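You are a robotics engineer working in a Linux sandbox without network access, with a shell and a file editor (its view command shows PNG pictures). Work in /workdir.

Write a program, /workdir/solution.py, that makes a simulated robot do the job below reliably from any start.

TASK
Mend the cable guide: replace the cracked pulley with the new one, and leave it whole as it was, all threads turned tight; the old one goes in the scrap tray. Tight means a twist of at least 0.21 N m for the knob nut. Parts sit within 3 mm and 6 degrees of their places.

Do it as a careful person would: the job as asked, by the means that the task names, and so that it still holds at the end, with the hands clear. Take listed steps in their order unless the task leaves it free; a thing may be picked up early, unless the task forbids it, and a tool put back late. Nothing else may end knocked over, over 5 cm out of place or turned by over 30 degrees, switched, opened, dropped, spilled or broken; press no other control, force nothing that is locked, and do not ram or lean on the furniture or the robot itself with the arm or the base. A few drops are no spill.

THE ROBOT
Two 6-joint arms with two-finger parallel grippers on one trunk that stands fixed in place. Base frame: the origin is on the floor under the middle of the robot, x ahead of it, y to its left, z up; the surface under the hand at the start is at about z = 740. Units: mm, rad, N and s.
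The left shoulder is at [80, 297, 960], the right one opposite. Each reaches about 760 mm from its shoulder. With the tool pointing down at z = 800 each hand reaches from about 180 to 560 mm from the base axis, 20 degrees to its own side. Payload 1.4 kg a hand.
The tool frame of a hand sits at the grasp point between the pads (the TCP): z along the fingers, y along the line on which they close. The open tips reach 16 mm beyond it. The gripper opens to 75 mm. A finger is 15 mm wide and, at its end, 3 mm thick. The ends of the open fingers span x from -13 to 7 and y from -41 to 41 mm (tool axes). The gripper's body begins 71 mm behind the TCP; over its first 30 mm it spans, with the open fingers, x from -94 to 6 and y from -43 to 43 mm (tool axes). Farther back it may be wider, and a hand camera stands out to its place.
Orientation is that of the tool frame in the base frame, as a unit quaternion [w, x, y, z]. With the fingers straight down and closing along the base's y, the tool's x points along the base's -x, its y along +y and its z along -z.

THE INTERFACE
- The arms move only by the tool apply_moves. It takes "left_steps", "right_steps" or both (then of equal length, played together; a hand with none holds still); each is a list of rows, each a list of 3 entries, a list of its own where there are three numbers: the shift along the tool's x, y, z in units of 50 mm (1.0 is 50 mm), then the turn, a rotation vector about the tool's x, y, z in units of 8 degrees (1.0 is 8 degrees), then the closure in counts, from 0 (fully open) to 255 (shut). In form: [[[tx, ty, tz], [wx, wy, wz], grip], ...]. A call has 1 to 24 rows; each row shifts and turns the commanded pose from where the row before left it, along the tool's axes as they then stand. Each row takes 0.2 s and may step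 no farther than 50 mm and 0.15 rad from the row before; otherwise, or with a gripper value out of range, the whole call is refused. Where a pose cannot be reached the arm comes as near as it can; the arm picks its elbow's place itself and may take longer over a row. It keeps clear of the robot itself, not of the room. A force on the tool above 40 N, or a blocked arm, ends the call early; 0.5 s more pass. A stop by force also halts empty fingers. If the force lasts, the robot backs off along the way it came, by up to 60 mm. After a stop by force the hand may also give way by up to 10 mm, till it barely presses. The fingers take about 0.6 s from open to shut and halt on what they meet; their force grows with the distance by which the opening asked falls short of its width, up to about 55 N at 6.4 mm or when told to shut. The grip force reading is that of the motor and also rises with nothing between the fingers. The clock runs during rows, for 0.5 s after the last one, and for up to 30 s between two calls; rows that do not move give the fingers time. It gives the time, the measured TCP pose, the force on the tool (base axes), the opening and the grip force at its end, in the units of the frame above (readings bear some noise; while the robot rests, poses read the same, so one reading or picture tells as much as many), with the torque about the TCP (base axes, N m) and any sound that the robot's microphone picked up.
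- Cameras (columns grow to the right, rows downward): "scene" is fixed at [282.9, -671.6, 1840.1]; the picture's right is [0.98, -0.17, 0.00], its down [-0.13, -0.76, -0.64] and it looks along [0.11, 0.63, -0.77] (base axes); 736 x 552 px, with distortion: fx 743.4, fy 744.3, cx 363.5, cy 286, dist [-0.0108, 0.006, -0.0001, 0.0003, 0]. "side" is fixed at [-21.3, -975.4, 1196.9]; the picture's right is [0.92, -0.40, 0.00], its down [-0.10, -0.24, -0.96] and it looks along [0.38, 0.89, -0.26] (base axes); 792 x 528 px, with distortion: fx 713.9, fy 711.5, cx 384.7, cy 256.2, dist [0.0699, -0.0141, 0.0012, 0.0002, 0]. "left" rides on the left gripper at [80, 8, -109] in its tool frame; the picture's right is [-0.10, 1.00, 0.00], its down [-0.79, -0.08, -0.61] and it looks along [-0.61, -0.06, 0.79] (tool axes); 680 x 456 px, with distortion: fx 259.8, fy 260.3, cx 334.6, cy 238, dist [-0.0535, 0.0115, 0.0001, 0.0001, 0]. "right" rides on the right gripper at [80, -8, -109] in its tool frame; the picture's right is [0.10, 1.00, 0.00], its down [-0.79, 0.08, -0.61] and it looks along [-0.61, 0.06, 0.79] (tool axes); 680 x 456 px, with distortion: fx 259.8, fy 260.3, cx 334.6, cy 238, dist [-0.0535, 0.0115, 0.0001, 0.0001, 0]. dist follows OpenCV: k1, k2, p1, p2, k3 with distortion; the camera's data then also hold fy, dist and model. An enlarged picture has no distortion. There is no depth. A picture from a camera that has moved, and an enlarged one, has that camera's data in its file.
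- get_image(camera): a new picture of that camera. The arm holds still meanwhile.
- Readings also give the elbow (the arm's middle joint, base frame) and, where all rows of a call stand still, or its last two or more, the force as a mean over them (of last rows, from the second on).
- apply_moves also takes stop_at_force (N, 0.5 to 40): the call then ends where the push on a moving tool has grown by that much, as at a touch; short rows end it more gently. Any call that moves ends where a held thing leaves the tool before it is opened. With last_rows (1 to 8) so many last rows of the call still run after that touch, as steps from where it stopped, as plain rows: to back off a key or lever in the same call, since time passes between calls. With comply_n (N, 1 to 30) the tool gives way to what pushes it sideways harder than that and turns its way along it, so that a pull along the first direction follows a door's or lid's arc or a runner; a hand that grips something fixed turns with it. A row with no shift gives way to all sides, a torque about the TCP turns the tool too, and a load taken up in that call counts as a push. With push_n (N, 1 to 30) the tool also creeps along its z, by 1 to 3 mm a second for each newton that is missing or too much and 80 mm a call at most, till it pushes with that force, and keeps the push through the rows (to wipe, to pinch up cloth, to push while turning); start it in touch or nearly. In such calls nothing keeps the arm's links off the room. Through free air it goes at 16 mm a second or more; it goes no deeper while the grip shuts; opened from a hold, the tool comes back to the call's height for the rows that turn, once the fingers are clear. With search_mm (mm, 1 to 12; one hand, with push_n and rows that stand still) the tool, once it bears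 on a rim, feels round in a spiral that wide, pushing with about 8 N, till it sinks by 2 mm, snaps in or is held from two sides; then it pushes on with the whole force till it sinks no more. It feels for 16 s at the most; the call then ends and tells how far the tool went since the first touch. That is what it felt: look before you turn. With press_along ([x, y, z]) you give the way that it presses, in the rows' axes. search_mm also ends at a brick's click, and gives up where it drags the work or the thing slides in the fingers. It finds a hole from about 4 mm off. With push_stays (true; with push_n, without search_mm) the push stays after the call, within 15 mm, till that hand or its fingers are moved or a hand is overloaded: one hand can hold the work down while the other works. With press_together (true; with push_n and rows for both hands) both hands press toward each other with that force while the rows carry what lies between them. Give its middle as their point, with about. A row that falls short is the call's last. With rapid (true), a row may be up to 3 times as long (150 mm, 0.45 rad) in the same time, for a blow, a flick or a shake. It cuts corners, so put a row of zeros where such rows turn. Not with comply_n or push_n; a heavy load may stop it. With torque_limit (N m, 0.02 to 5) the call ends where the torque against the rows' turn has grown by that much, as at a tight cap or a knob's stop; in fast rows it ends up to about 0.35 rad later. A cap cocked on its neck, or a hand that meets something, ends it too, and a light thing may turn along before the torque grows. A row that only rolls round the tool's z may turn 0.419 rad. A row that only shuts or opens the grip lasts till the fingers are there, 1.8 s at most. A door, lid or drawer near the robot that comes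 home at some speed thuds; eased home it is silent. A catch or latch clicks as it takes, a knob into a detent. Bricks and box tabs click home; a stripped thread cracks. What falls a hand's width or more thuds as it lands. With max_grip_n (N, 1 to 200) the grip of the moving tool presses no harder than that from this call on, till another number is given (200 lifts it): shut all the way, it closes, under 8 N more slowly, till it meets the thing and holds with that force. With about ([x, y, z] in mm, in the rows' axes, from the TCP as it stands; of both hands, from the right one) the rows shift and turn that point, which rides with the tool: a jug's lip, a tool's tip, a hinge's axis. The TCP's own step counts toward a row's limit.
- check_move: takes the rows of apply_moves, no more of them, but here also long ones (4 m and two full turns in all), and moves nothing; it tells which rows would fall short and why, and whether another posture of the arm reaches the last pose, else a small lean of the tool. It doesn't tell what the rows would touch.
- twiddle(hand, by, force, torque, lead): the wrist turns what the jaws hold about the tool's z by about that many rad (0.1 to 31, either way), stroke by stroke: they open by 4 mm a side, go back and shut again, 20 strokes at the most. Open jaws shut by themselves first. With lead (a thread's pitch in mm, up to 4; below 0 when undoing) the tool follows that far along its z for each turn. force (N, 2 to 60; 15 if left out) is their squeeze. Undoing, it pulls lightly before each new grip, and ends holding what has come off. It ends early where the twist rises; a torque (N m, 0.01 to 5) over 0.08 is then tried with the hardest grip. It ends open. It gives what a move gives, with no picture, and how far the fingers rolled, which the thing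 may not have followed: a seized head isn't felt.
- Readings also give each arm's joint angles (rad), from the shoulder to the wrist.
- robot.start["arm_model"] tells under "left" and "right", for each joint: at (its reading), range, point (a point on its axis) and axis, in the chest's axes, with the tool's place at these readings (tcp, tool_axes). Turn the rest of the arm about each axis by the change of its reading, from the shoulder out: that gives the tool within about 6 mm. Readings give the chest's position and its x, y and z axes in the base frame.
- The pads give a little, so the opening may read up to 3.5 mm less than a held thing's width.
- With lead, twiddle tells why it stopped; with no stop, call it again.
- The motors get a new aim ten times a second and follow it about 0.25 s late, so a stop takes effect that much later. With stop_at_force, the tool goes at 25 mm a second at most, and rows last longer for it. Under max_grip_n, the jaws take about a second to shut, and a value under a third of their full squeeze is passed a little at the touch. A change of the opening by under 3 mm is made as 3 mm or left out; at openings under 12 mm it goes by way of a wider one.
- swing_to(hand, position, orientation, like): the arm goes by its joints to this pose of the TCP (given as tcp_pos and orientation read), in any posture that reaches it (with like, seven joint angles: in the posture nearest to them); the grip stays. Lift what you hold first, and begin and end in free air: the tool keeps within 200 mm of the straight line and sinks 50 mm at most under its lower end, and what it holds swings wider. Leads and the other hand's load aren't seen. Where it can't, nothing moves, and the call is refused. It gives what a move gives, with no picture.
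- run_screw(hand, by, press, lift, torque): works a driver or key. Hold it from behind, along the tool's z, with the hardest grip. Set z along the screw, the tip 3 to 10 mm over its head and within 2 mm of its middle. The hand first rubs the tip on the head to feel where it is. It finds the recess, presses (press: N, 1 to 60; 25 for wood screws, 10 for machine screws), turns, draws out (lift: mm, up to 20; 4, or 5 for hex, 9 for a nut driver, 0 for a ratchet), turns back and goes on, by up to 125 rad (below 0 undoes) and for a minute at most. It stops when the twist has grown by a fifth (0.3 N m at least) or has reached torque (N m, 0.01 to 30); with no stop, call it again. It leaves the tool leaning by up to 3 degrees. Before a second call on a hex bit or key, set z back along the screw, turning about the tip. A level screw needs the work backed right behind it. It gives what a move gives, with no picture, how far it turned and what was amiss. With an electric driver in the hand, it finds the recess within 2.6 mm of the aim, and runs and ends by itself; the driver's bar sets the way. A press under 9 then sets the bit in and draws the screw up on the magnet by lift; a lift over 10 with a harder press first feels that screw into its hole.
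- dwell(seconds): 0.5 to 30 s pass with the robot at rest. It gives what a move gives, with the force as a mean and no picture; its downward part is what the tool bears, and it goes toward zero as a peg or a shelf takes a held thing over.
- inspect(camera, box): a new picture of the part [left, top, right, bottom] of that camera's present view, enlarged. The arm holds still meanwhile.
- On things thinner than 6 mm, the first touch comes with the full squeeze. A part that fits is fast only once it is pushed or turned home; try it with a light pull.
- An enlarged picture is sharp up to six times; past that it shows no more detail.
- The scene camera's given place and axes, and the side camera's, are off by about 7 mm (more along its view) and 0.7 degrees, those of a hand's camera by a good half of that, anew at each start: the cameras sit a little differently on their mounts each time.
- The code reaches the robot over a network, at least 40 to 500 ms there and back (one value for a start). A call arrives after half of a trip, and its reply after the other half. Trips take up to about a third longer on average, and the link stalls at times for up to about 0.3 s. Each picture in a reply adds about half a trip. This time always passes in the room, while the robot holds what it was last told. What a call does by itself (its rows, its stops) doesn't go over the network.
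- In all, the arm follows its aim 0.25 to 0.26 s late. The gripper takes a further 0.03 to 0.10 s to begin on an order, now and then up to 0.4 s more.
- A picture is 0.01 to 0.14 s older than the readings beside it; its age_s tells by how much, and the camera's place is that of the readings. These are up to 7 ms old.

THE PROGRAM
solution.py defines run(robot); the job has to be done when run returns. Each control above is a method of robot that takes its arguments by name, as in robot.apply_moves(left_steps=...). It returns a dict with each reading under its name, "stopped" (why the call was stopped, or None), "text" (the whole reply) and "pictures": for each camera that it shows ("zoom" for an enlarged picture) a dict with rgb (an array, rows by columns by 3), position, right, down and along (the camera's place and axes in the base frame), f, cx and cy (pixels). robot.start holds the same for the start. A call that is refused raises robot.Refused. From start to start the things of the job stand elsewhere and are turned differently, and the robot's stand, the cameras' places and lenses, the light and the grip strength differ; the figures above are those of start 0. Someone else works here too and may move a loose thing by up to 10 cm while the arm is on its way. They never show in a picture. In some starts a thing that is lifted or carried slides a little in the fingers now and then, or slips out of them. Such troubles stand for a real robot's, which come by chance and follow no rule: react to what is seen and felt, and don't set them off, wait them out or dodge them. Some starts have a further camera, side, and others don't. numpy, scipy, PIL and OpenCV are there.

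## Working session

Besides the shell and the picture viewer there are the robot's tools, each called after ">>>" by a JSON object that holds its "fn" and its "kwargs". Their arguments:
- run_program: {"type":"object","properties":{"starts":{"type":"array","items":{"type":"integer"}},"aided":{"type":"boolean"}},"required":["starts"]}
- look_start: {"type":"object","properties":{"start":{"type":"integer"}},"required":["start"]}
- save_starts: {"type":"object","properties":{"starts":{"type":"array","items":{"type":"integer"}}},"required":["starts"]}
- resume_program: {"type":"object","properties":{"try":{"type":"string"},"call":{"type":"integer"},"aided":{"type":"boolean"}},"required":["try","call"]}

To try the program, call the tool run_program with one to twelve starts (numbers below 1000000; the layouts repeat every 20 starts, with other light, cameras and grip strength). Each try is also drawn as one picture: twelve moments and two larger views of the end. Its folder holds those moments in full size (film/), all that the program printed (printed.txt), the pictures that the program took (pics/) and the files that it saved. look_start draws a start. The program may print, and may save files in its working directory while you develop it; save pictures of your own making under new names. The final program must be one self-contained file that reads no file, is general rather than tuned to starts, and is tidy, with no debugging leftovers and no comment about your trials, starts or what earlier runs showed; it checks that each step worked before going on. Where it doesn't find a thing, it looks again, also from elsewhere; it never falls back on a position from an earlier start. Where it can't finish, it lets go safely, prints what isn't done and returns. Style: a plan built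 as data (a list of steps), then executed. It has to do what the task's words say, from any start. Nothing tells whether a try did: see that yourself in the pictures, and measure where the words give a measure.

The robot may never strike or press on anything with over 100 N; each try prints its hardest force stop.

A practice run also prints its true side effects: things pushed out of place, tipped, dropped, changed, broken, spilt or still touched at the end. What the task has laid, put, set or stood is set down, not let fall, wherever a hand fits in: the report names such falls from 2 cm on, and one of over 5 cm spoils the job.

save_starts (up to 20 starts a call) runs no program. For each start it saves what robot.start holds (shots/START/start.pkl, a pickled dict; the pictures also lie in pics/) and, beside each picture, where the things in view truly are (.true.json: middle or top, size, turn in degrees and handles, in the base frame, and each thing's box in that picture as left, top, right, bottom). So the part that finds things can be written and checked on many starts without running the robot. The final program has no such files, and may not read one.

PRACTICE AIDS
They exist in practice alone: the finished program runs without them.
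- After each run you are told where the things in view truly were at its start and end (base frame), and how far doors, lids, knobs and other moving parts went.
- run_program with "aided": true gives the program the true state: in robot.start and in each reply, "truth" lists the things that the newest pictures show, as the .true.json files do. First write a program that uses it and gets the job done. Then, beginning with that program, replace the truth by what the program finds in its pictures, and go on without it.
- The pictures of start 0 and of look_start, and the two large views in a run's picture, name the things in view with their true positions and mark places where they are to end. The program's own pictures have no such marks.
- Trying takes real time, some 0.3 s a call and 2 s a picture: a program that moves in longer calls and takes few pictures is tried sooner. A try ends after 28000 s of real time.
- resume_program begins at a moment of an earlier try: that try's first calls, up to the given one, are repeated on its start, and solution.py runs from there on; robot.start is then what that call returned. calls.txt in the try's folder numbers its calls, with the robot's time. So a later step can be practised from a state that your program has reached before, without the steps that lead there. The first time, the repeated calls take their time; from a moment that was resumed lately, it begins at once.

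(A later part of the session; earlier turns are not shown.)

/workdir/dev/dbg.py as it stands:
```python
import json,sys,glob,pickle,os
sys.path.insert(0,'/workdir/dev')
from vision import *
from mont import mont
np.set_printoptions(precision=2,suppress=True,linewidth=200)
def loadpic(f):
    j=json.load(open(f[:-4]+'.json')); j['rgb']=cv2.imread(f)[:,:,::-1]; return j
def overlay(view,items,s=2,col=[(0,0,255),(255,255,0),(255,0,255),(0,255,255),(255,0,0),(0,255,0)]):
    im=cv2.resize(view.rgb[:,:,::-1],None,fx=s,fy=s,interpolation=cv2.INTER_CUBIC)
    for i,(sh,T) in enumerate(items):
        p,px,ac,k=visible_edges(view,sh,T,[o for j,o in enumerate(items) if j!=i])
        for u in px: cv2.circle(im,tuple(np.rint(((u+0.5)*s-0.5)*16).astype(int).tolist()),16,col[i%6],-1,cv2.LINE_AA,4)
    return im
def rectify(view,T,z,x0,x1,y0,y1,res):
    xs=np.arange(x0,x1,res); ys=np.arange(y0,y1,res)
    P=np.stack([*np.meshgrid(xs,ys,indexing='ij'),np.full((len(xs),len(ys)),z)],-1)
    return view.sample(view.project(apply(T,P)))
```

```bash
cd /workdir; awk '/STEP 12/,/STEP 13/' runs/014_start12/log.txt | cut -c1-150 | head -120
```

```text
 379    0 STEP 12 mount cover bar wall 1739
 382    0   look 0.71 515 [0.5 0.4 0.6] [-0.2  0.1 -0.1] [0.2 0.2 0.3]
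 383    0   locate cover bar 0.79 237 [327.3 128.  752.5] tilt 0.3 like 0.66 (-0.33, 0.43)
 385    0   look 0.68 412 [ 0.7  0.2 -0.5] [ 0.  -0.3  0. ] [0.2 0.2 0.3]
 386    0   locate cover bar 0.80 238 [327.3 128.  752.9] tilt 0.4 like 0.70 (-0.28, 0.43)
 391  745   at grasp [-1.1  0.8 -0.9]
 394    0   load cover bar 0.72 216 [ 2.4 -0.1 18.4] [-0.1  0.3  0.6] [ 0.2  0.4 -0.2] 32.8
 395    0   load cover bar 0.73 216 [ 2.4 -0.2 18.5] [-0.  -0.1 -0.1] [-0.1  0.   0.1] 32.8
 395    0   held [ 0.1 -0.4  2.6] 11.3
 395    0   carry [34. 48. 62. 76. 90. 97. 97. 97.]
 397    0   look 0.69 221 [2.2 1.1 1. ] [-0.5  1.1 -0. ] [0.5 0.3 0.3]
 399    0   look 0.72 258 [-0.5 -1.8 -0.8] [ 0.   0.5 -0.1] [0.5 0.3 0.3]
 400    0   load cover bar 0.67 216 [ 2.4 -0.1 18.5] [ 0.  0. -0.] [ 0.1  0.3 -0.1] 32.8
 400    0   align [-0.2  2.4 -0.6] [0.2 0.1 0.1]
 407    0   look 0.73 239 [ 1.3  0.6 -0.7] [-0.2  1.4 -0. ] [0.7 0.4 0.3]
 407    0   align [ 1.5 -0.8  1.5] [-0.  -0.3  0. ]
 412    0   look 0.73 240 [ 2.8 -0.8 -0.3] [ 0.3  1.6 -0.1] [0.7 0.4 0.3]
 412    0   align [ 0.4 -0.4  1.5] [-0.  -0.4 -0. ]
 419    0   look 0.73 239 [ 3.4 -0.3 -0.2] [ 0.3  1.7 -0. ] [0.8 0.4 0.3]
 419    0   align [ 0.9 -1.7  1. ] [-0.4 -0.8  0. ]
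 424    0   look 0.73 241 [ 0.4 -0.2  0.1] [-0.3  1.  -0.1] [0.7 0.4 0.3]
 424    0   align [ 1.3 -0.2  0.2] [-0.2  0.1  0.2]
 428  793   down 25.0 [-2.7  1.  -1.2] [-0.7 -1.2  3. ]
 429  795   down 19.0 [-4.8  2.9 -6.3] [3.1 0.9 7.6]
 430    0   look 0.73 240 [ 2.   0.5 -0.1] [0.1 0.8 0.1] [0.6 0.4 0.3]
 431    0   load cover bar 0.68 216 [ 2.4 -0.2 18.5] [-0.1  0.  -0. ] [0.2 0.2 0. ] 32.8
 431    0   on top -1.684531265212513 [-4.6  1.7  1.7]
 434    0   look 0.73 238 [ 0.9  0.  -0.5] [ 0.2  1.3 -0.1] [0.7 0.4 0.3]
 435    0   load cover bar 0.68 215 [ 2.4 -0.2 18.4] [0.  0.  0.1] [ 0.1  0.1 -0. ] 32.8
 435    0   align [ 0.4 -1.9  2.3] [-0.3 -0.5 -0.2]
 442    0   look 0.73 253 [-0.2 -1.1  0.3] [ 0.  0. -0.] [0.5 0.3 0.3]
 442    0   align [1.  0.8 1.2] [ 0.3 -0.1 -0. ]
 446    0   look 0.72 241 [ 1.1  0.7 -0.1] [ 0.1  0.7 -0. ] [0.7 0.4 0.3]
 446    0   align [-0.2 -0.9  0.6] [-0.1  0.  -0.1]
 453    0   look 0.72 247 [-0.4 -0.3 -0.2] [-0.2  0.4  0.1] [0.6 0.4 0.3]
 453    0   align [ 1.5 -0.5  0.3] [-0.  -0.3  0.1]
 458    0   look 0.72 250 [ 0.2 -0.1 -0.1] [-0.2 -0.2  0. ] [0.6 0.4 0.3]
 458    0   align [ 0.5 -0.2  0.1] [ 0.1 -0.1 -0. ]
 464  838   down 25.0 [-3.1  1.2 -3. ] [-0.3  0.1  2.8]
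 465  840   down 19.0 [-3.7  2.5 -5.7] [-1.8  2.   4.9]
 466    0   look 0.73 242 [ 1.3 -0.1  0.7] [ 0.2  0.3 -0. ] [0.6 0.4 0.3]
 467    0   load cover bar 0.69 216 [ 2.5 -0.2 18.4] [-0.   0.1  0. ] [0.  0.2 0. ] 32.8
 467    0   on top -1.4963721719607292 [-3.6  1.9  1.5]
 470    0   look 0.71 262 [-0.8  0.8 -0.1] [ 0.  -0.6  0.1] [0.5 0.3 0.3]
 471    0   load cover bar 0.66 216 [ 1.7 -0.3 19.1] [-0.2 -0.9 -0.6] [-0.1 -0.4  0.1] 32.8
 471    0   align [-0.1  1.4 -0.7] [ 0.2  0.9 -0.2]
 478    0   look 0.72 253 [-0.4  0.2 -0.4] [-0.   0.  -0.1] [0.5 0.3 0.3]
 478    0   align [ 1.1 -1.  -0.4] [-0.5  0.   0. ]
 485    0   look 0.73 244 [ 0.6 -0.4 -0.2] [-0.1  0.5  0. ] [0.7 0.4 0.3]
 485    0   align [ 0.7 -1.9  1.7] [-0.3  0.  -0.1]
 491    0   look 0.71 253 [-0.4  0.2  0. ] [ 0.2 -0.1  0.1] [0.5 0.3 0.3]
 491    0   align [ 1.3 -0.8  0.5] [-0.  -0.1  0.1]
 493    0   look 0.73 256 [ 0.6 -0.1 -0.2] [-0.1  0.1 -0.1] [0.5 0.3 0.3]
 493    0   align [-0.   0.   0.4] [0.2 0.  0.1]
 494  874   down 25.0 [-1.7  3.3 -0.8] [0.3 0.8 2.3]
 495  876   down 19.0 [-3.3  4.5 -5.5] [ 0.1 -0.8  5.2]
 496    0   look 0.72 261 [-1.  -0.   0.1] [ 0.  -0.4 -0. ] [0.4 0.3 0.3]
 497    0   load cover bar 0.64 217 [ 1.7 -0.3 19.2] [ 0.  -0.  -0.1] [ 0.1 -0.2 -0. ] 32.8
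 497    0   on top -1.8661882686066065 [-2.4  4.3  1.9]
 500    0   look 0.73 252 [ 0.7 -0.5  0.5] [-0.  -0.1  0.1] [0.6 0.3 0.3]
 501    0   load cover bar 0.64 216 [ 2.4 -0.2 18.5] [0.2 0.8 0.6] [ 0.1  0.2 -0.2] 32.8
 501    0   align [ 0.6 -0.3 -0.9] [-0.2 -0.2  0.2]
 508    0   look 0.74 244 [-0.1  0.7 -0.4] [ 0.1  0.4 -0. ] [0.6 0.4 0.3]
 508    0   align [ 0.3 -0.3 -0.7] [-0.1 -0.1  0.1]
 509  892   down 25.0 [-1.4  1.5 -0.3] [ 0.5 -0.6  3.2]
 510  894   down 19.0 [-2.3  2.1 -5.6] [ 2.3 -0.6  7.1]
 511    0   look 0.72 244 [ 1.3 -0.7  0.7] [ 0.1  0.3 -0.1] [0.6 0.4 0.3]
 512    0   load cover bar 0.68 216 [ 2.5 -0.2 18.3] [-0.   0.1  0.1] [0.1 0.3 0.1] 32.8
 512    0   on top -1.6263386517214258 [-2.   1.9  1.6]
 515    0   look 0.73 258 [-0.9  0.3 -0.7] [-0.  -0.4  0. ] [0.5 0.3 0.3]
 516    0   load cover bar 0.66 216 [ 2.5 -0.2 18.4] [ 0. -0. -0.] [-0.   0.3 -0. ] 32.8
 516    0   align [0.4 1.2 0.2] [0.2 0.  0.2]
 523    0   look 0.73 240 [ 0.1  0.5 -0.1] [-0.3  0.5  0. ] [0.7 0.4 0.3]
 523    0   align [ 2.8 -1.5 -0. ] [-0.4 -0.5 -0. ]
 525    0   look 0.71 254 [ 0.5 -0.5 -0.1] [0.1 0.1 0. ] [0.5 0.3 0.3]
 525    0   align [ 0.2  0.3 -0.1] [-0.1  0.1 -0.1]
 526  912   down 25.0 [-2.2  0.4  0.3] [-1.5 -0.1  2.7]
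 527  914   down 19.0 [-2.3  1.4 -1.1] [0.7 0.7 2.7]
 528  917   down 0.0 [-1.6  1.1  0.5] [-1.2  1.   3.4]
 531    0   look 0.66 360 [-2.1  0.9  0.4] [ 0.1 -1.3  0.1] [0.2 0.2 0.2]
 532    0   gauge cover bar 0.73 155 [ 0.4 -0.7 -0.7] tilt 0.2 yaw -0
 532    0 STEP 13 mount left nut wall 2170
```

```bash
cd /workdir; awk '/STEP 13/,/STEP 14/' runs/014_start14/log.txt | cut -c1-150 | head -75; python3 dev/ov.py 014_start12 397 412 421 434 445 458
```

```text
 449    0 STEP 13 mount left nut wall 1923
 452    0   look 0.75 127 [-0.4  0.3  0.1] [-0.2  0.1  0. ] [0.3 0.2 0.4]
 453    0   locate left nut 0.65 112 [390.2  53.3 752.8] tilt 0.8 like 0.88 (-1.05, 0.41)
 455    0   look 0.77 121 [ 0.2 -0.5 -0. ] [-0.3  0.1 -0.1] [0.3 0.2 0.3]
 456    0   locate left nut 0.74 113 [390.2  53.5 752.3] tilt 0.9 like 0.81 (-1.15, 0.41)
 459  839   at grasp [ 0.1 -0.2 -0.4]
 462    0   load left nut 0.81 97 [ 3.4  0.2 20.7] [-0.9 -0.9  0.1] [ 0.1 -0.1 -0.1] 28.1
 463    0   load left nut 0.82 97 [ 3.5  0.2 20.6] [-0.1 -0.1  0.1] [-0.   0.  -0.1] 28.1
 463    0   held [-1.1 -0.   4.9] 11.0
 463    0   carry [48. 62. 76. 90. 97. 97. 97.]
 465    0   look 0.68 267 [ 2.2 -1.3  0.3] [-0.1 -0.4 -0.5] [0.2 0.2 0.2]
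 467    0   look 0.70 248 [-2.   2.  -1.1] [-0.3 -0.1  0.2] [0.2 0.2 0.2]
 468    0   load left nut 0.74 98 [ 3.7  0.1 20.3] [-0.1 -0.2  0.2] [-0.3 -0.  -0.2] 28.1
 468    0   align [ 0.2 -1.3 -1.3] [0.2 0.6 0.3]
 470    0   look 0.70 250 [0.2 0.3 0.1] [-0.1 -0.1 -0.1] [0.2 0.2 0.2]
 470    0   align [-0.6 -0.2 -0.4] [-0.3  0.3  0.1]
 477    0   look 0.70 248 [-0.4 -0.3 -0.2] [-0.  0.  0.] [0.2 0.2 0.2]
 477    0   align [-0.7 -0.3 -1. ] [-0.3  0.3 -0.1]
 482    0   look 0.70 249 [ 0.1 -0.   0.2] [-0.  0. -0.] [0.2 0.2 0.2]
 482    0   align [-0.7 -0.2 -1. ] [-0.3  0.3 -0.1]
 486    0   look 0.69 249 [-0.1 -0.6 -0.4] [-0.2  0.1 -0.2] [0.2 0.2 0.2]
 486    0   align [-0.5  0.1 -1.3] [-0.3  0.2  0.1]
 487  876   down 17.0 [-2.1 -1.4 -4.5] [-2.7 -4.   3. ]
 488  879   down 11.0 [-2.8 -1.8 -6.2] [ 0.1 -0.5  5.5]
 489    0   look 0.70 246 [0.6 1.  0.8] [ 0.2 -0.1  0.1] [0.2 0.2 0.2]
 490    0   load left nut 0.73 98 [ 3.7  0.1 20.3] [-0. -0.  0.] [-0.1  0.1  0. ] 28.1
 490    0   on top -0.3412784624720189 [-3.5 -2.7  0.3]
 493    0   look 0.68 253 [-0.2 -0.3 -0.5] [ 0. -0.  0.] [0.2 0.2 0.2]
 494    0   load left nut 0.76 98 [ 3.9  0.  20.1] [-0.1 -0.2  0.1] [-0.2 -0.  -0.3] 28.1
 494    0   align [-0.4  0.3 -0.6] [0.1 0.1 0.3]
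 495  888   down 17.0 [-1.3 -0.9 -2.7] [1.1 0.5 2.9]
 496  891   down 11.0 [-2.5 -1.9 -6.4] [-3.4 -3.   6.6]
 497    0   look 0.70 244 [ 0.4 -0.   0.7] [ 0.1 -0.2  0.1] [0.2 0.2 0.2]
 498    0   load left nut 0.73 99 [ 3.9  0.  20.1] [-0.  0.  0.] [0.  0.1 0. ] 28.1
 498    0   on top -0.23351696894462748 [-3.  -2.   0.2]
 501    0   look 0.70 250 [-0.4 -0.3 -0.7] [-0.1  0.1 -0.1] [0.2 0.2 0.2]
 502    0   load left nut 0.73 99 [ 3.9  0.  20.1] [ 0. -0. -0.] [  0.2   0.1 -71.9] 28.1
 502    0   align [-0.1  0.8 -0.9] [-0.2  0.1 72.1]
 507    0   look 0.69 266 [-1.   0.7  0.3] [-0.3 -0.3  0.5] [0.2 0.2 0.2]
 507    0   align [ 0.4 -1.2  0.2] [-0.6  0.8  0.2]
 513    0   look 0.63 276 [0.  0.5 0.5] [-0.2  0.2  0.3] [0.2 0.2 0.2]
 513    0   align [-0.5 -1.1 -0.9] [-0.1 -0.4 -0.2]
 516    0   look 0.62 270 [-0.4  0.3  0. ] [ 0.  -0.   0.3] [0.2 0.2 0.2]
 516    0   align [-0.3 -1.  -1. ] [-0.  -0.4  0. ]
 523    0   look 0.71 218 [ 0.5 -0.3  0.1] [-0.1 -0.1  0. ] [0.2 0.2 0.2]
 523    0   align [-0.8  0.3  0.1] [ 0.2 -0.2  0.2]
 525  931   down 17.0 [-1.5 -0.7 -0.7] [6.4 4.3 3.7]
 526  933   down 11.0 [-1.6 -1.  -6.9] [2.4 1.7 7.7]
 527    0   look 0.68 265 [ 0.4 -0.9  0.6] [-0.1  0.2 -0.2] [0.2 0.2 0.2]
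 528    0   load left nut 0.76 99 [ 4.  -0.  19.9] [ 0.1 -0.1  0.2] [-0.1 -0.3  0.1] 28.1
 528    0   on top 0.5488973599896099 [-1.5 -1.5 -0.5]
 531    0   look 0.67 278 [-1.   0.5 -1.4] [-0.1 -0.2  0.2] [0.2 0.2 0.2]
 532    0   load left nut 0.74 99 [ 4.1 -0.  19.9] [ 0.  -0.1  0. ] [-0.  -0.1  0. ] 28.1
 532    0   align [0.8 0.  1.6] [ 0.1  0.1 -0. ]
 539    0   look 0.70 273 [-0.7  0.1  0.1] [ 0.  -0.1 -0. ] [0.2 0.2 0.2]
 539    0   align [ 0.5 -0.4 -0.8] [0.1 0.1 0.2]
 543    0   look 0.67 274 [0.6 0.4 0.3] [ 0.1 -0.2  0. ] [0.2 0.2 0.2]
 543    0   align [-1.2 -1.1 -0.9] [-0.1  0.4  0.1]
 550    0   look 0.71 275 [-0.6 -0.2  0.1] [-0.1 -0.   0. ] [0.2 0.2 0.2]
 550    0   align [ 0.9  0.2 -1.1] [ 0.1 -0.1  0.2]
 553    0   look 0.68 278 [-0.4  0.1 -0.4] [ 0.   0.1 -0. ] [0.2 0.2 0.2]
 553    0   align [-1.  -1.  -1.1] [-0.1  0.4  0.1]
 558  976   down 17.0 [ 0.8  2.2 -0.9] [-1.  -3.6  3.4]
 559  978   down 11.0 [ 0.5  2.1 -6.5] [1.9 0.6 7.5]
 560    0   look 0.73 219 [ 1.3 -0.9  1.1] [ 0.1  0.1 -0.2] [0.2 0.2 0.2]
 561    0   load left nut 0.75 99 [ 4.1 -0.1 19.8] [ 0.1 -0.   0.1] [ 0.  -0.2 -0.3] 28.1
 561    0   on top 0.28230608155774917 [-0.8  1.9 -0.3]
 564    0   look 0.63 275 [ 0.1  0.1 -0.1] [ 0.1 -0.   0. ] [0.2 0.2 0.2]
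 565    0   load left nut 0.76 99 [ 4.2 -0.1 19.8] [0.1 0.  0. ] [-0.  0. -0.] 28.1
 565    0   align [-2.5  0.7 -0.8] [-0.3  0.3  0.6]
 572    0   look 0.66 263 [-0.6  0.6 -0.8] [-0.1  0.1  0.1] [0.2 0.2 0.2]
 572    0   align [ 1.1 -3.1 -0.7] [-0.4  0.1 -0.3]
 575    0   look 0.68 267 [-0.3  0.5  0. ] [ 0.  -0.1  0.1] [0.2 0.2 0.2]
 575    0   align [-0.  -0.9 -0.8] [ 0.2  0.4 -0. ]
 578    0   look 0.69 270 [0.3 0.2 0.2] [ 0.1 -0.1  0. ] [0.2 0.2 0.2]Traceback (most recent call last):
  File "/workdir/dev/ov.py", line 25, in <module>
    r=[r for r in R if r['n']==int(n)][0]
      ~~~~~~~~~~~~~~~~~~~~~~~~~~~~~~~~^^^
IndexError: list index out of range
```

```bash
cd /workdir; python3 dev/ov.py 014_start12 397 412 419 431
```

```text
(no output)
```

View /workdir/pics/a.png

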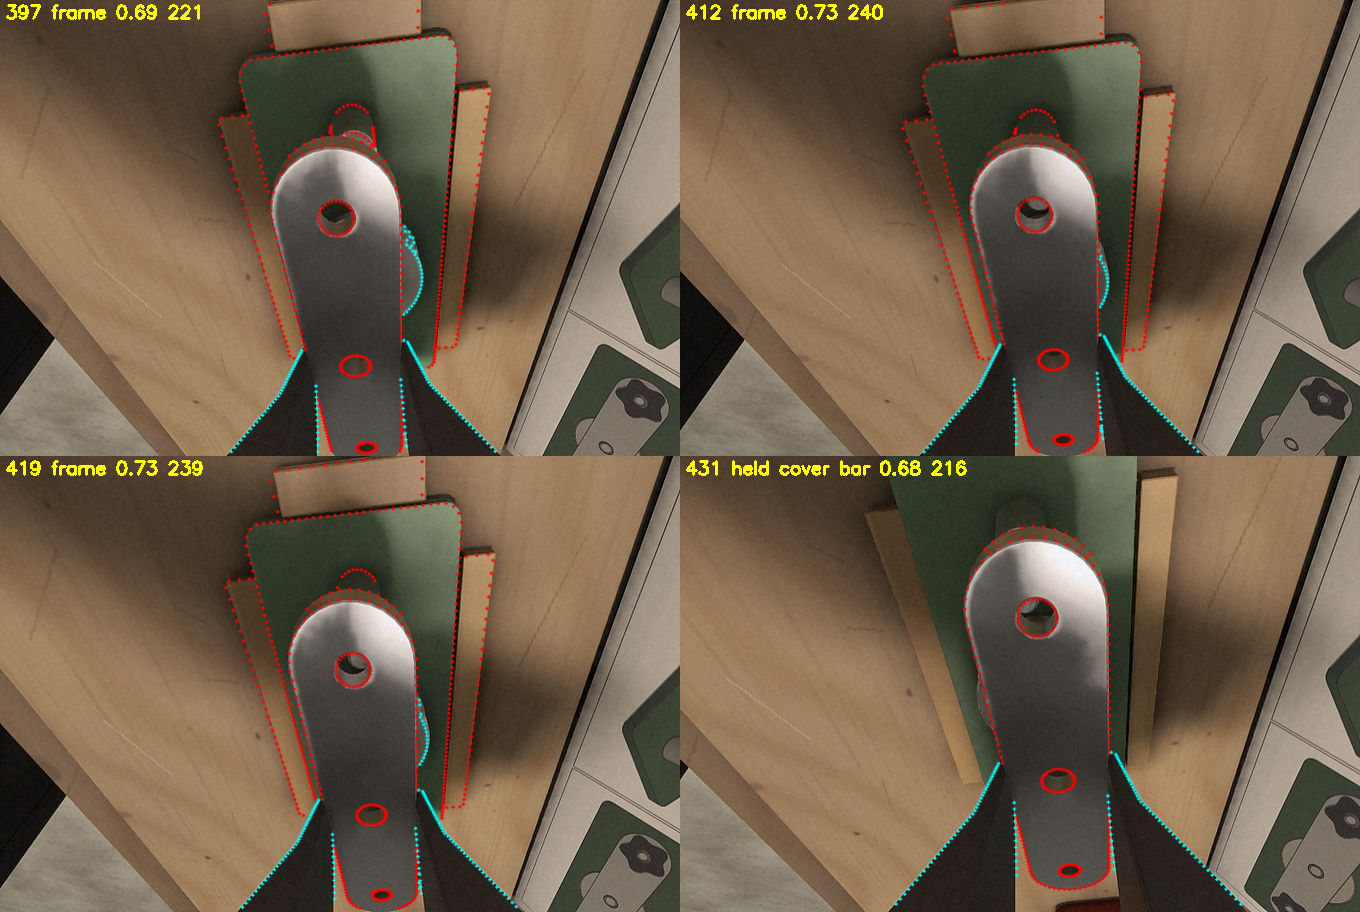

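```bash
cd /workdir; grep -l "search_mm\|push_n\|comply_n" dev/*.py runs/*/solution.py; for s in 0 4 9 12 14 5 6; do echo == $s; grep -E "STEP 1[0-5] m|STEP 3 m|  down|on top" runs/014_start$s/log.txt | cut -c1-90 | awk '/STEP/{print; next} /on top/{next} {printf "%s\n",$0}' | head -40 | cut -c11-70 | paste - - - | head -14; done
```

```text
== 0
STEP 10 mount new pulley wall 1577	  down 37.3 [-1.6  0.3 -1.4] [-0.8 -0.4  4.3]	  down 31.299999999999997 [-1.8  0.5 -6.8] [2.  0.9 7.2]
  down 37.3 [-0.1 -0.5  2.6] [ 7.5 -3.   0.5]	  down 31.299999999999997 [-0.1 -0.8 -1.6] [-1.1  0.3  3.7]	  down 0.0 [ 1.1 -0.5  0.4] [0.4 0.6 5.4]
STEP 11 mount collar wall 1830	  down 19.299999999999997 [ 0.5 -0.1  1.5] [ 6. -4.  1.]	  down 13.299999999999997 [-0.6  0.4 -1.1] [-3.   1.5  2. ]
  down 0.0 [-0.2  0.6  1.5] [ 2.5 -1.8  5.7]	STEP 12 mount cover bar wall 1952	  down 25.0 [-0.3  0.3 -0.2] [-0.1  0.6  2. ]
  down 19.0 [-1.3  1.  -2.3] [ 0.7 -0.7  3.5]	  down 0.0 [0.4 0.2 0.9] [-3.3  1.6  2.7]	STEP 13 mount left nut wall 2113
  down 17.0 [-1.9  1.6 -2. ] [ 8.1 -4.2 -1.7]	  down 11.0 [-2.   1.7 -6.4] [-0.1 -0.7  7.2]	  down 17.0 [-1.7  0.6 -1.1] [ 4.  -1.5  1.9]
  down 11.0 [-1.9  0.9 -6.4] [1.2 0.2 8.5]	  down 17.0 [1.4 0.3 2.5] [ 1.1 -0.8 -0.5]	  down 11.0 [1.  0.3 0.2] [ 0.7 -0.8  2.6]
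  down 7.5 [ 1.5 -0.1  0.2] [ 0.8 -1.8  5.8]	STEP 15 mount right nut wall 3305	  down 17.0 [-0.1  0.1 -0.4] [ 2.9 -2.6  3.4]
  down 11.0 [ 0.3 -0.2 -2.7] [ 1.8 -0.8  2.5]	  down 7.5 [ 0.9 -0.7  1.1] [-6.7  3.4  3.1]	
== 4
STEP 10 mount new pulley wall 1409	  down 37.3 [-2.2  1.7 -1.6] [-1.4  0.2  4.9]	  down 31.299999999999997 [-2.1  1.4 -7.4] [-0.9  0.8  7.9]
  down 37.3 [-0.4  0.5 -0.8] [-7.9  5.7  1. ]	  down 31.299999999999997 [-0.2  0.3 -5.6] [-0.7  1.3  5.2]	  down 37.3 [-2.7  3.4 -1.3] [-1.1  0.8  2.4]
  down 31.299999999999997 [-5.2  5.  -6.6] [ 2.6 -2.8  7.4]	  down 37.3 [ 0.4 -1.3 -1.7] [-0.4  0.8  2.3]	  down 31.299999999999997 [ 0.4 -0.8 -2.8] [1.1 0.5 4.1]
  down 0.0 [ 0.4 -0.5 -0.2] [0.5 1.1 2.8]	STEP 11 mount collar wall 1722	  down 19.299999999999997 [ 1.4 -0.4 -1.1] [-0.2 -1.7  4.7]
  down 13.299999999999997 [ 1.1 -0.6 -6.8] [0.2 0.3 8.2]	  down 19.299999999999997 [-0.2 -0.2 -0.9] [0.2 0.6 3.8]	  down 13.299999999999997 [-0.7  0.3 -1.7] [0.6 0.3 4. ]
  down 0.0 [-0.8 -0.   0.1] [ 2.3 -1.5  4.6]	STEP 12 mount cover bar wall 1925	  down 25.0 [-1.7 -0.2  0.1] [-1.5 -1.6  4.2]
  down 19.0 [-1.8 -0.1 -5.6] [ 4.  -2.6 10.2]	  down 25.0 [-0.4  1.6 -0. ] [ 0.5 -1.7  3.6]	  down 19.0 [-0.5  1.7 -5.5] [ 0.2 -1.9  7.8]
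  down 25.0 [-0.2  2.2  0.4] [-2.8 -0.6  3.2]	  down 19.0 [-0.3  2.2 -5.3] [-0.5 -1.8  6.3]	  down 25.0 [-0.9  0.4 -0.7] [-0.4 -0.3  3.3]
  down 19.0 [-0.7  0.3 -5.4] [0.7 1.1 7.4]	  down 25.0 [0.8 0.1 1.3] [ 0.5 -1.2  3. ]	  down 19.0 [0.7 0.1 1.1] [ 0.8 -1.2  3.4]
  down 0.0 [ 0.5 -0.2  1. ] [ 3.7 -2.6  5.7]	STEP 13 mount left nut wall 2301	  down 17.0 [-1.3 -0.1 -0.8] [-0.7 -1.7  3.8]
  down 11.0 [-1.8  1.3 -6.5] [ 2.   1.1 10. ]	  down 17.0 [-2.3  1.4 -1.2] [-0.4  1.   4. ]	  down 11.0 [-2.9  1.6 -6.5] [ 0.9 -0.2  8.3]
  down 17.0 [-2.8  1.4 -1.7] [ 4.2 -1.7  0.9]	  down 11.0 [-4.6  2.3 -7. ] [ 2.3 -1.   8.9]	  down 17.0 [ 1.4 -0.8 -0.3] [-5.4  3.9  0.9]
  down 11.0 [ 0.8 -0.7 -0.5] [ 0.4 -0.7  3.5]	  down 7.5 [ 0.9 -0.8  0.5] [-5.9  4.3  2.5]	STEP 15 mount right nut wall 3429
  down 17.0 [-0.5 -2.1 -1.5] [-5.6 -5.7  2.9]		
== 9
STEP 10 mount new pulley wall 1505	  down 37.3 [-0.1 -0.2  0.8] [-4.5  2.7  1.3]	  down 31.299999999999997 [-0.7  0.3  0.1] [-1.5  0.7  3. ]
  down 0.0 [-0.1  0.5 -0.5] [1.1 0.9 5.8]	STEP 11 mount collar wall 1739	  down 19.299999999999997 [ 0.4 -0.  -0.2] [ 0.5 -0.6  3.7]
  down 13.299999999999997 [-0.2  0.5  0.6] [ 0.  -1.6  2.6]	  down 0.0 [-0.1  0.3  0.7] [-1.9  1.4  6.3]	STEP 12 mount cover bar wall 1893
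  down 25.0 [-3.   2.9 -0.6] [-0.5  2.4  2.8]	  down 19.0 [-3.6  3.4 -5.8] [ 0.7 -0.8  4.6]	  down 25.0 [-0.6  2.9 -0.2] [-0.1 -1.   2.6]
  down 19.0 [-1.3  3.7 -5.4] [ 0.1 -2.1  6.5]	  down 25.0 [-1.   3.5 -0.1] [ 0.  -0.9  3. ]	  down 19.0 [-1.4  3.8 -6. ] [ 0.8 -1.4  5.6]
  down 25.0 [-1.6  1.9 -2.6] [-2.6  2.1  2.2]	  down 19.0 [-2.8  2.9 -5.6] [-2.4  3.8  5. ]	  down 25.0 [-2.1  2.2 -1.9] [ 0.5 -2.2  2.7]
  down 19.0 [-3.7  3.4 -5.8] [ 2.4 -1.9  7. ]	  down 25.0 [1.5 0.  0.1] [-2.1  2.   4.2]	  down 19.0 [ 2.1  0.7 -5.6] [-3.7  4.1  4.7]
  down 25.0 [-0.4  4.3 -0. ] [-0.3 -0.1  3.3]	  down 19.0 [-1.1  3.8 -5.8] [-1.2  1.3  7.6]	  down 25.0 [ 0.6 -0.8 -0.3] [-0.4  0.1  3.8]
  down 19.0 [ 0.3 -0.6 -5.6] [ 0.4 -1.1  8.5]	  down 25.0 [-1.   1.  -0.8] [0.8 0.3 2.8]	  down 19.0 [-1.5  0.9 -0.4] [ 0.5 -1.3  3.2]
  down 0.0 [-0.9  0.8  0.5] [ 0.1 -0.1  4.2]	STEP 13 mount left nut wall 2651	  down 17.0 [-0.9  1.  -2.1] [ 1.3 -0.1  5.5]
  down 11.0 [-1.1  1.1 -7.8] [ 2.2 -1.3 10.9]	  down 17.0 [0.1 0.  0.5] [ 6.  -2.4  0.8]	  down 11.0 [-0.2  0.1 -2.8] [ 0.1 -0.6  4.7]
  down 7.5 [-0.  -0.1 -0.5] [ 0.5 -0.4  4.1]	STEP 15 mount right nut wall 3568	  down 17.0 [ 0.1  0.6 -0.3] [0.9 1.1 3.7]
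  down 11.0 [-0.4  0.2 -2.9] [ 0.8 -0.7  2.9]	  down 7.5 [-0.2  0.2 -0. ] [-1.5 -0.3  5.7]	
== 12
STEP 10 mount new pulley wall 1344	  down 37.3 [-1.9  2.3 -1.5] [-1.8 -0.3  4.2]	  down 31.299999999999997 [-2.1  2.  -7.1] [ 1.2 -1.9  8.6]
  down 37.3 [-0.   0.1 -0.1] [ 4.7 -2.5  0. ]	  down 31.299999999999997 [-0.2  0.  -0.6] [1. 0. 4.]	  down 0.0 [ 0.1  0.3 -0.8] [-0.4  0.5  5.1]
STEP 11 mount collar wall 1616	  down 19.299999999999997 [-0.6  0.3 -1. ] [ 4.7 -2.3  0.6]	  down 13.299999999999997 [-0.1  0.9 -1.8] [ 0.5 -0.6  4.8]
  down 0.0 [-0.6  0.1 -0.1] [ 0.4 -1.3  2.9]	STEP 12 mount cover bar wall 1739	  down 25.0 [-2.7  1.  -1.2] [-0.7 -1.2  3. ]
  down 19.0 [-4.8  2.9 -6.3] [3.1 0.9 7.6]	  down 25.0 [-3.1  1.2 -3. ] [-0.3  0.1  2.8]	  down 19.0 [-3.7  2.5 -5.7] [-1.8  2.   4.9]
  down 25.0 [-1.7  3.3 -0.8] [0.3 0.8 2.3]	  down 19.0 [-3.3  4.5 -5.5] [ 0.1 -0.8  5.2]	  down 25.0 [-1.4  1.5 -0.3] [ 0.5 -0.6  3.2]
  down 19.0 [-2.3  2.1 -5.6] [ 2.3 -0.6  7.1]	  down 25.0 [-2.2  0.4  0.3] [-1.5 -0.1  2.7]	  down 19.0 [-2.3  1.4 -1.1] [0.7 0.7 2.7]
  down 0.0 [-1.6  1.1  0.5] [-1.2  1.   3.4]	STEP 13 mount left nut wall 2170	  down 17.0 [ 1.  -0.   0.5] [1.3 0.9 4.1]
  down 11.0 [ 0.1 -0.2 -0.5] [ 0.3 -0.2  3.5]	  down 7.5 [-0.  -0.1 -0.6] [-1.7  0.8  4.5]	STEP 15 mount right nut wall 2998
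  down 17.0 [-0.1  0.  -0.1] [-4.4  3.7  4.1]	  down 11.0 [-0.4 -0.1  1.9] [ 0.1 -0.5  3.5]	  down 7.5 [-0.3 -0.1 -0.4] [10.2 -6.  -1.5]
== 14
STEP 10 mount new pulley wall 1308	  down 37.3 [ 0.3  0.4 -0.7] [-0.6  0.4  3.2]	  down 31.299999999999997 [ 0.3  0.4 -1.7] [0.1 0.  4.8]
  down 0.0 [ 0.4  0.8 -0.7] [ 0.8 -0.6  5.5]	STEP 11 mount collar wall 1514	  down 19.299999999999997 [ 0.2  0.3 -0.1] [-3.8 -1.1  3.4]
  down 13.299999999999997 [-0.2 -0.2 -1.9] [-3.1 -1.   4.1]	  down 0.0 [ 0.1  0.  -0.4] [0.6 1.  5. ]	STEP 12 mount cover bar wall 1628
  down 25.0 [-2.6  0.  -1.5] [-0.5 -0.5  3.6]	  down 19.0 [-2.  -0.3 -5.1] [-1.9 -1.7  5.8]	  down 25.0 [-0.1 -2.   0.4] [-1.9 -2.   4.2]
  down 19.0 [-0.1 -2.  -5.6] [-2.  -1.8  6.8]	  down 25.0 [ 1.6 -1.8  0.3] [0.  0.3 3.9]	  down 19.0 [ 1.5 -1.9 -5.3] [-0.4 -1.6  6.7]
  down 25.0 [ 0.1 -0.2 -1.3] [-0.2  0.4  3.3]	  down 19.0 [-0.4  0.1  0.3] [-0.3  0.4  3.1]	  down 0.0 [ 0.4 -0.1  0.8] [ 1.3 -1.5  4.5]
STEP 13 mount left nut wall 1923	  down 17.0 [-2.1 -1.4 -4.5] [-2.7 -4.   3. ]	  down 11.0 [-2.8 -1.8 -6.2] [ 0.1 -0.5  5.5]
  down 17.0 [-1.3 -0.9 -2.7] [1.1 0.5 2.9]	  down 11.0 [-2.5 -1.9 -6.4] [-3.4 -3.   6.6]	  down 17.0 [-1.5 -0.7 -0.7] [6.4 4.3 3.7]
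  down 11.0 [-1.6 -1.  -6.9] [2.4 1.7 7.7]	  down 17.0 [ 0.8  2.2 -0.9] [-1.  -3.6  3.4]	  down 11.0 [ 0.5  2.1 -6.5] [1.9 0.6 7.5]
  down 17.0 [ 2.7 -0.3 -1.2] [-1.9  0.3  4.1]	  down 11.0 [ 2.5 -0.3 -6.8] [-0.7  0.6  7.8]	  down 17.0 [-2. -0. -3.] [4.2 2.  2.4]
  down 11.0 [-1.8 -0.3 -8.2] [4.5 1.6 9.2]	  down 17.0 [-1.2 -0.8 -1.2] [-0.8 -0.3  6.2]	  down 11.0 [-1.2 -1.2 -6.9] [5.4 1.9 9.6]
  down 17.0 [ 1.9  1.8 -1.1] [-3.2 -2.9  4.5]	  down 11.0 [ 1.7  1.6 -6.9] [2.1 1.6 9.6]	  down 17.0 [-0.8 -0.2 -1.4] [4.1 6.  2.9]
  down 11.0 [-0.8 -0.2 -7.2] [0.6 0.5 8.2]	  down 17.0 [0.7 1.  2. ] [3.5 3.2 0.8]	  down 11.0 [0.5 1.  3.4] [-2.4 -3.3  2.9]
  down 7.5 [0.6 1.1 0.5] [1.3 1.6 6.4]		
== 5
STEP 3 mount right nut wall 567	  down 17.0 [-2.5 -1.9 -2.2] [7.6 4.9 0.4]	  down 11.0 [-2.7 -1.9 -7.5] [0.4 1.4 8. ]
  down 17.0 [-0.5  0.1  0.2] [-7.6 -8.1  0. ]	  down 11.0 [-1.  -0.3 -1.5] [ 1.4 -0.4  3.6]	  down 7.5 [-0.7  0.1  0.3] [-1.3 -2.6  3.7]
== 6
STEP 3 mount left nut wall 570	  down 17.0 [-0.1 -0.8 -1.7] [-1.4  1.3  4.4]	  down 11.0 [ 1.4 -1.4  1.7] [-1.7  1.7  2.5]
  down 7.5 [ 0.9 -1.2 -0.4] [ 0.6 -1.1  6.6]		
```

```bash
cd /workdir; for s in 0 4 9 12 14 5 6; do echo == $s; grep -E "STEP 1[0-5] m|STEP 3 m|on top" runs/014_start$s/log.txt | awk '/STEP/{printf "\n%s %s: ",$6,$7; next} {printf "%.1f ",$5}'; echo; done; awk '/STEP 14/,/STEP 15/' runs/014_start12/log.txt | cut -c1-150
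```

```text
== 0

new pulley: 0.5 
collar wall: 
cover bar: 
left nut: 0.5 0.4 
right nut: 
== 4

new pulley: 0.5 -2.0 0.5 
collar wall: 0.1 
cover bar: -1.2 -1.0 -1.1 -1.3 
left nut: -0.3 -0.3 -0.3 
right nut: 0.1 
== 9

new pulley: 
collar wall: 
cover bar: -1.5 -1.8 -1.6 -1.5 -1.5 -1.4 -1.5 -1.4 
left nut: 0.7 
right nut: 
== 12

new pulley: 0.4 
collar wall: 
cover bar: -1.7 -1.5 -1.9 -1.6 
left nut: 
right nut: 
== 14

new pulley: 
collar wall: 
cover bar: -1.4 -1.5 -1.3 
left nut: -0.3 -0.2 0.5 0.3 0.4 0.5 0.4 0.6 0.5 
right nut: 
== 5

right nut: 1.0 
== 6

left nut: 
 560    0 STEP 14 tighten left nut wall 2256
 563    0   look 0.79 201 [ 1.1 -0.2  0.8] [-0.1  0.1  0.2] [0.3 0.3 0.3]
 564    0   gauge left nut 0.81 111 [-0.1 -0.2  7.8] tilt 0.5 yaw -26
 566    0   look 0.77 200 [0.1 0.2 0. ] [ 0.1  0.  -0.1] [0.3 0.2 0.3]
 568  986   stroke 0 rise 7.8 28.4 [ 0.   -0.04 -0.14] [432.0, 171.0, 814.0] 60.0 0 F [432.0, 115.0, 785.0] 0
 573  999   stroke 1 rise 7.1 28.4 [ 0.05 -0.05 -0.12] [431.0, 171.0, 813.0] -141.0 0 F [431.0, 115.0, 785.0] 0
 577 1010   stroke 2 rise 6.4 28.1 [ 0.06  0.2  -0.1 ] [431.0, 171.0, 813.0] 18.0 0 F [431.0, 115.0, 785.0] 0
 580    0   look 0.73 200 [ 0.5  0.9 -0.4] [ 0.2 -0.1  0.2] [0.3 0.2 0.3]
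 581    0   gauge left nut 0.81 112 [ 0.  -0.2  5.6] tilt 0.3 yaw 18
 583 1024   stroke 3 rise 5.6 28.4 [ 0.01  0.08 -0.08] [431.0, 171.0, 812.0] 176.0 0 F [431.0, 115.0, 785.0] 0
 587 1035   stroke 4 rise 4.9 28.7 [ 0.03 -0.03 -0.08] [431.0, 171.0, 811.0] -25.0 0 F [431.0, 115.0, 785.0] 0
 591 1047   stroke 5 rise 4.2 28.1 [ 0.01  0.15 -0.12] [431.0, 171.0, 811.0] 136.0 0 F [431.0, 115.0, 785.0] 0
 594    0   look 0.73 203 [ 0.3 -0.8 -0.4] [ 0.2 -0.3 -0.1] [0.3 0.2 0.3]
 595    0   gauge left nut 0.78 114 [-0.1 -0.1  3.2] tilt 0.5 yaw -8
 597 1060   stroke 6 rise 3.2 28.4 [ 0.06 -0.06 -0.12] [431.0, 171.0, 810.0] -66.0 0 F [431.0, 115.0, 785.0] 0
 601 1071   stroke 7 rise 2.5 28.4 [-0.01 -0.01 -0.12] [431.0, 171.0, 809.0] 92.0 0 F [431.0, 115.0, 785.0] 0
 604    0   look 0.70 204 [-0.3 -0.2 -0.1] [ 0.1 -0.1  0.1] [0.3 0.2 0.3]
 605    0   gauge left nut 0.81 112 [ 0.1 -0.1  1.8] tilt 0.1 yaw -52
 607 1084   stroke 8 rise 1.8 28.4 [ 0.09 -0.06 -0.13] [431.0, 171.0, 808.0] -107.0 0 F [431.0, 115.0, 785.0] 0
 610    0   look 0.72 227 [-0.3  0.4  0.3] [0.1 0.1 0. ] [0.2 0.2 0.3]
 611    0   gauge left nut 0.76 112 [ 0.1 -0.2  1.3] tilt 0.2 yaw -35
 613 1094   twist 77 0.16 27.8 [-3.1  0.7  0.5] [431.0, 171.0, 808.0] -111.0 0 F [431.0, 115.0, 785.0] 0
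 614 1096   twist 63 -0.03 27.8 [ 7.4 -2.2 -1.3] [431.0, 171.0, 808.0] -126.0 0 F [431.0, 115.0, 785.0] 0
 615 1097   twist 49 -0.06 27.8 [10.4 -3.4 -0.7] [431.0, 171.0, 808.0] -140.0 0 F [431.0, 115.0, 785.0] 0
 616 1099   twist 35 -0.07 27.5 [ 9.  -3.2 -0.3] [431.0, 171.0, 808.0] -154.0 0 F [431.0, 115.0, 785.0] 0
 617 1101   twist 21 -0.08 27.5 [ 9.3 -3.  -0.2] [431.0, 171.0, 808.0] -168.0 0 F [431.0, 115.0, 786.0] 0
 618 1103   twist 7 0.04 27.8 [ 9.  -2.  -1.2] [431.0, 172.0, 808.0] 178.0 0 F [431.0, 116.0, 785.0] 0
 619 1105   twist -7 0.05 27.8 [ 8.8 -3.7 -1.1] [431.0, 172.0, 808.0] 163.0 0 F [431.0, 116.0, 785.0] 0
 620 1107   twist -21 0.05 27.8 [10.3 -3.9  0.1] [431.0, 172.0, 808.0] 150.0 0 F [431.0, 116.0, 785.0] 0
 621 1109   twist -35 0.07 27.8 [ 9.2 -0.8 -1.1] [431.0, 172.0, 808.0] 135.0 0 F [431.0, 116.0, 785.0] 0
 622 1111   twist -49 0.01 27.8 [-0.2  0.2  0.2] [431.0, 172.0, 808.0] 121.0 0 F [431.0, 116.0, 785.0] 0
 623 1113   twist -63 0.08 27.5 [-6.2  2.2 -2.2] [431.0, 172.0, 808.0] 107.0 0 F [431.0, 116.0, 785.0] 0
 624 1115   twist -77 0.05 27.5 [-6.8  3.5  0.1] [431.0, 172.0, 808.0] 93.0 0 F [431.0, 116.0, 785.0] 0
 625 1117   twist -91 -0.00 27.5 [-4.5  3.9 -3.2] [431.0, 172.0, 808.0] 79.0 0 F [431.0, 116.0, 786.0] 0
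 626 1119   twist -105 0.12 27.5 [-4.4  2.7  0.5] [431.0, 172.0, 808.0] 65.0 0 F [431.0, 116.0, 785.0] 0
 627 1121   twist -119 -0.00 27.5 [-2.9  1.5 -3. ] [431.0, 172.0, 808.0] 51.0 0 F [431.0, 116.0, 786.0] 0
 627 1121   stroke 9 rise 1.3 27.5 [-0.07  0.18 -0.03] [431.0, 172.0, 808.0] 51.0 0 F [431.0, 116.0, 786.0] 0
 630    0   look 0.72 232 [ 0.3 -1.1  0.8] [0. 0. 0.] [0.2 0.2 0.3]
 631    0   gauge left nut 0.78 112 [-0.1 -0.2  1. ] tilt 0.4 yaw -21
 633 1130   twist 77 0.05 28.4 [10.2 -4.9 -1.4] [431.0, 172.0, 808.0] 47.0 0 F [431.0, 116.0, 785.0] 0
 634 1132   twist 63 -0.05 28.1 [10.3 -4.8 -0.6] [431.0, 172.0, 808.0] 32.0 0 F [431.0, 116.0, 785.0] 0
 635 1134   twist 49 -0.00 28.1 [ 8.2 -3.2 -0.9] [431.0, 172.0, 808.0] 18.0 0 F [431.0, 116.0, 785.0] 0
 636 1136   twist 35 -0.07 28.1 [ 9.9 -3.4 -0.5] [431.0, 172.0, 808.0] 4.0 0 F [431.0, 116.0, 785.0] 0
 637 1138   twist 21 -0.15 28.1 [10.6 -4.1 -0.2] [431.0, 172.0, 808.0] -10.0 0 F [431.0, 116.0, 785.0] 0
 638 1140   twist 7 -0.02 28.4 [10.5 -3.  -0.7] [431.0, 172.0, 808.0] -24.0 0 F [431.0, 116.0, 785.0] 0
 639 1142   twist -7 -0.05 28.1 [ 9.9 -3.8 -0.2] [431.0, 172.0, 807.0] -38.0 0 F [431.0, 116.0, 785.0] 0
 640 1144   twist -21 -0.05 28.1 [ 6.3 -1.9  2.8] [431.0, 172.0, 807.0] -52.0 0 F [431.0, 116.0, 785.0] 0
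 641 1146   twist -35 -0.01 28.1 [ 4.3 -0.8  1.8] [431.0, 172.0, 807.0] -66.0 0 F [431.0, 116.0, 785.0] 0
 642 1148   twist -49 -0.06 28.1 [ 2.3 -0.5  1.8] [431.0, 172.0, 807.0] -80.0 0 F [431.0, 116.0, 785.0] 0
 643 1150   twist -63 0.11 28.1 [-2.5  0.3 -0.6] [431.0, 172.0, 807.0] -93.0 0 F [431.0, 116.0, 785.0] 0
 644 1152   twist -77 0.14 28.1 [-7.6  3.4 -0.4] [431.0, 172.0, 807.0] -106.0 0 F [431.0, 116.0, 785.0] 0
 645 1154   twist -91 0.47 28.1 [-5.   1.7  0.4] [432.0, 171.0, 807.0] -119.0 0 F [432.0, 115.0, 785.0] 0
 646 1156   twist -95 0.53 28.1 [-5.2  2.3  1.1] [432.0, 171.0, 807.0] -122.0 0 F [432.0, 115.0, 785.0] 0
 646 1156   stroke 10 rise 1.0 28.1 [-0.12  0.19  0.5 ] [432.0, 171.0, 807.0] -122.0 0 F [432.0, 115.0, 785.0] 0
 649    0   look 0.71 365 [-2.3 -1.2  0.1] [-0.3 -0.3  0.4] [0.2 0.2 0.3]
 650    0   gauge left nut 0.78 95 [0.1 0.4 0.3] tilt 0.5 yaw 22
 650    0 STEP 15 mount right nut wall 2998
```

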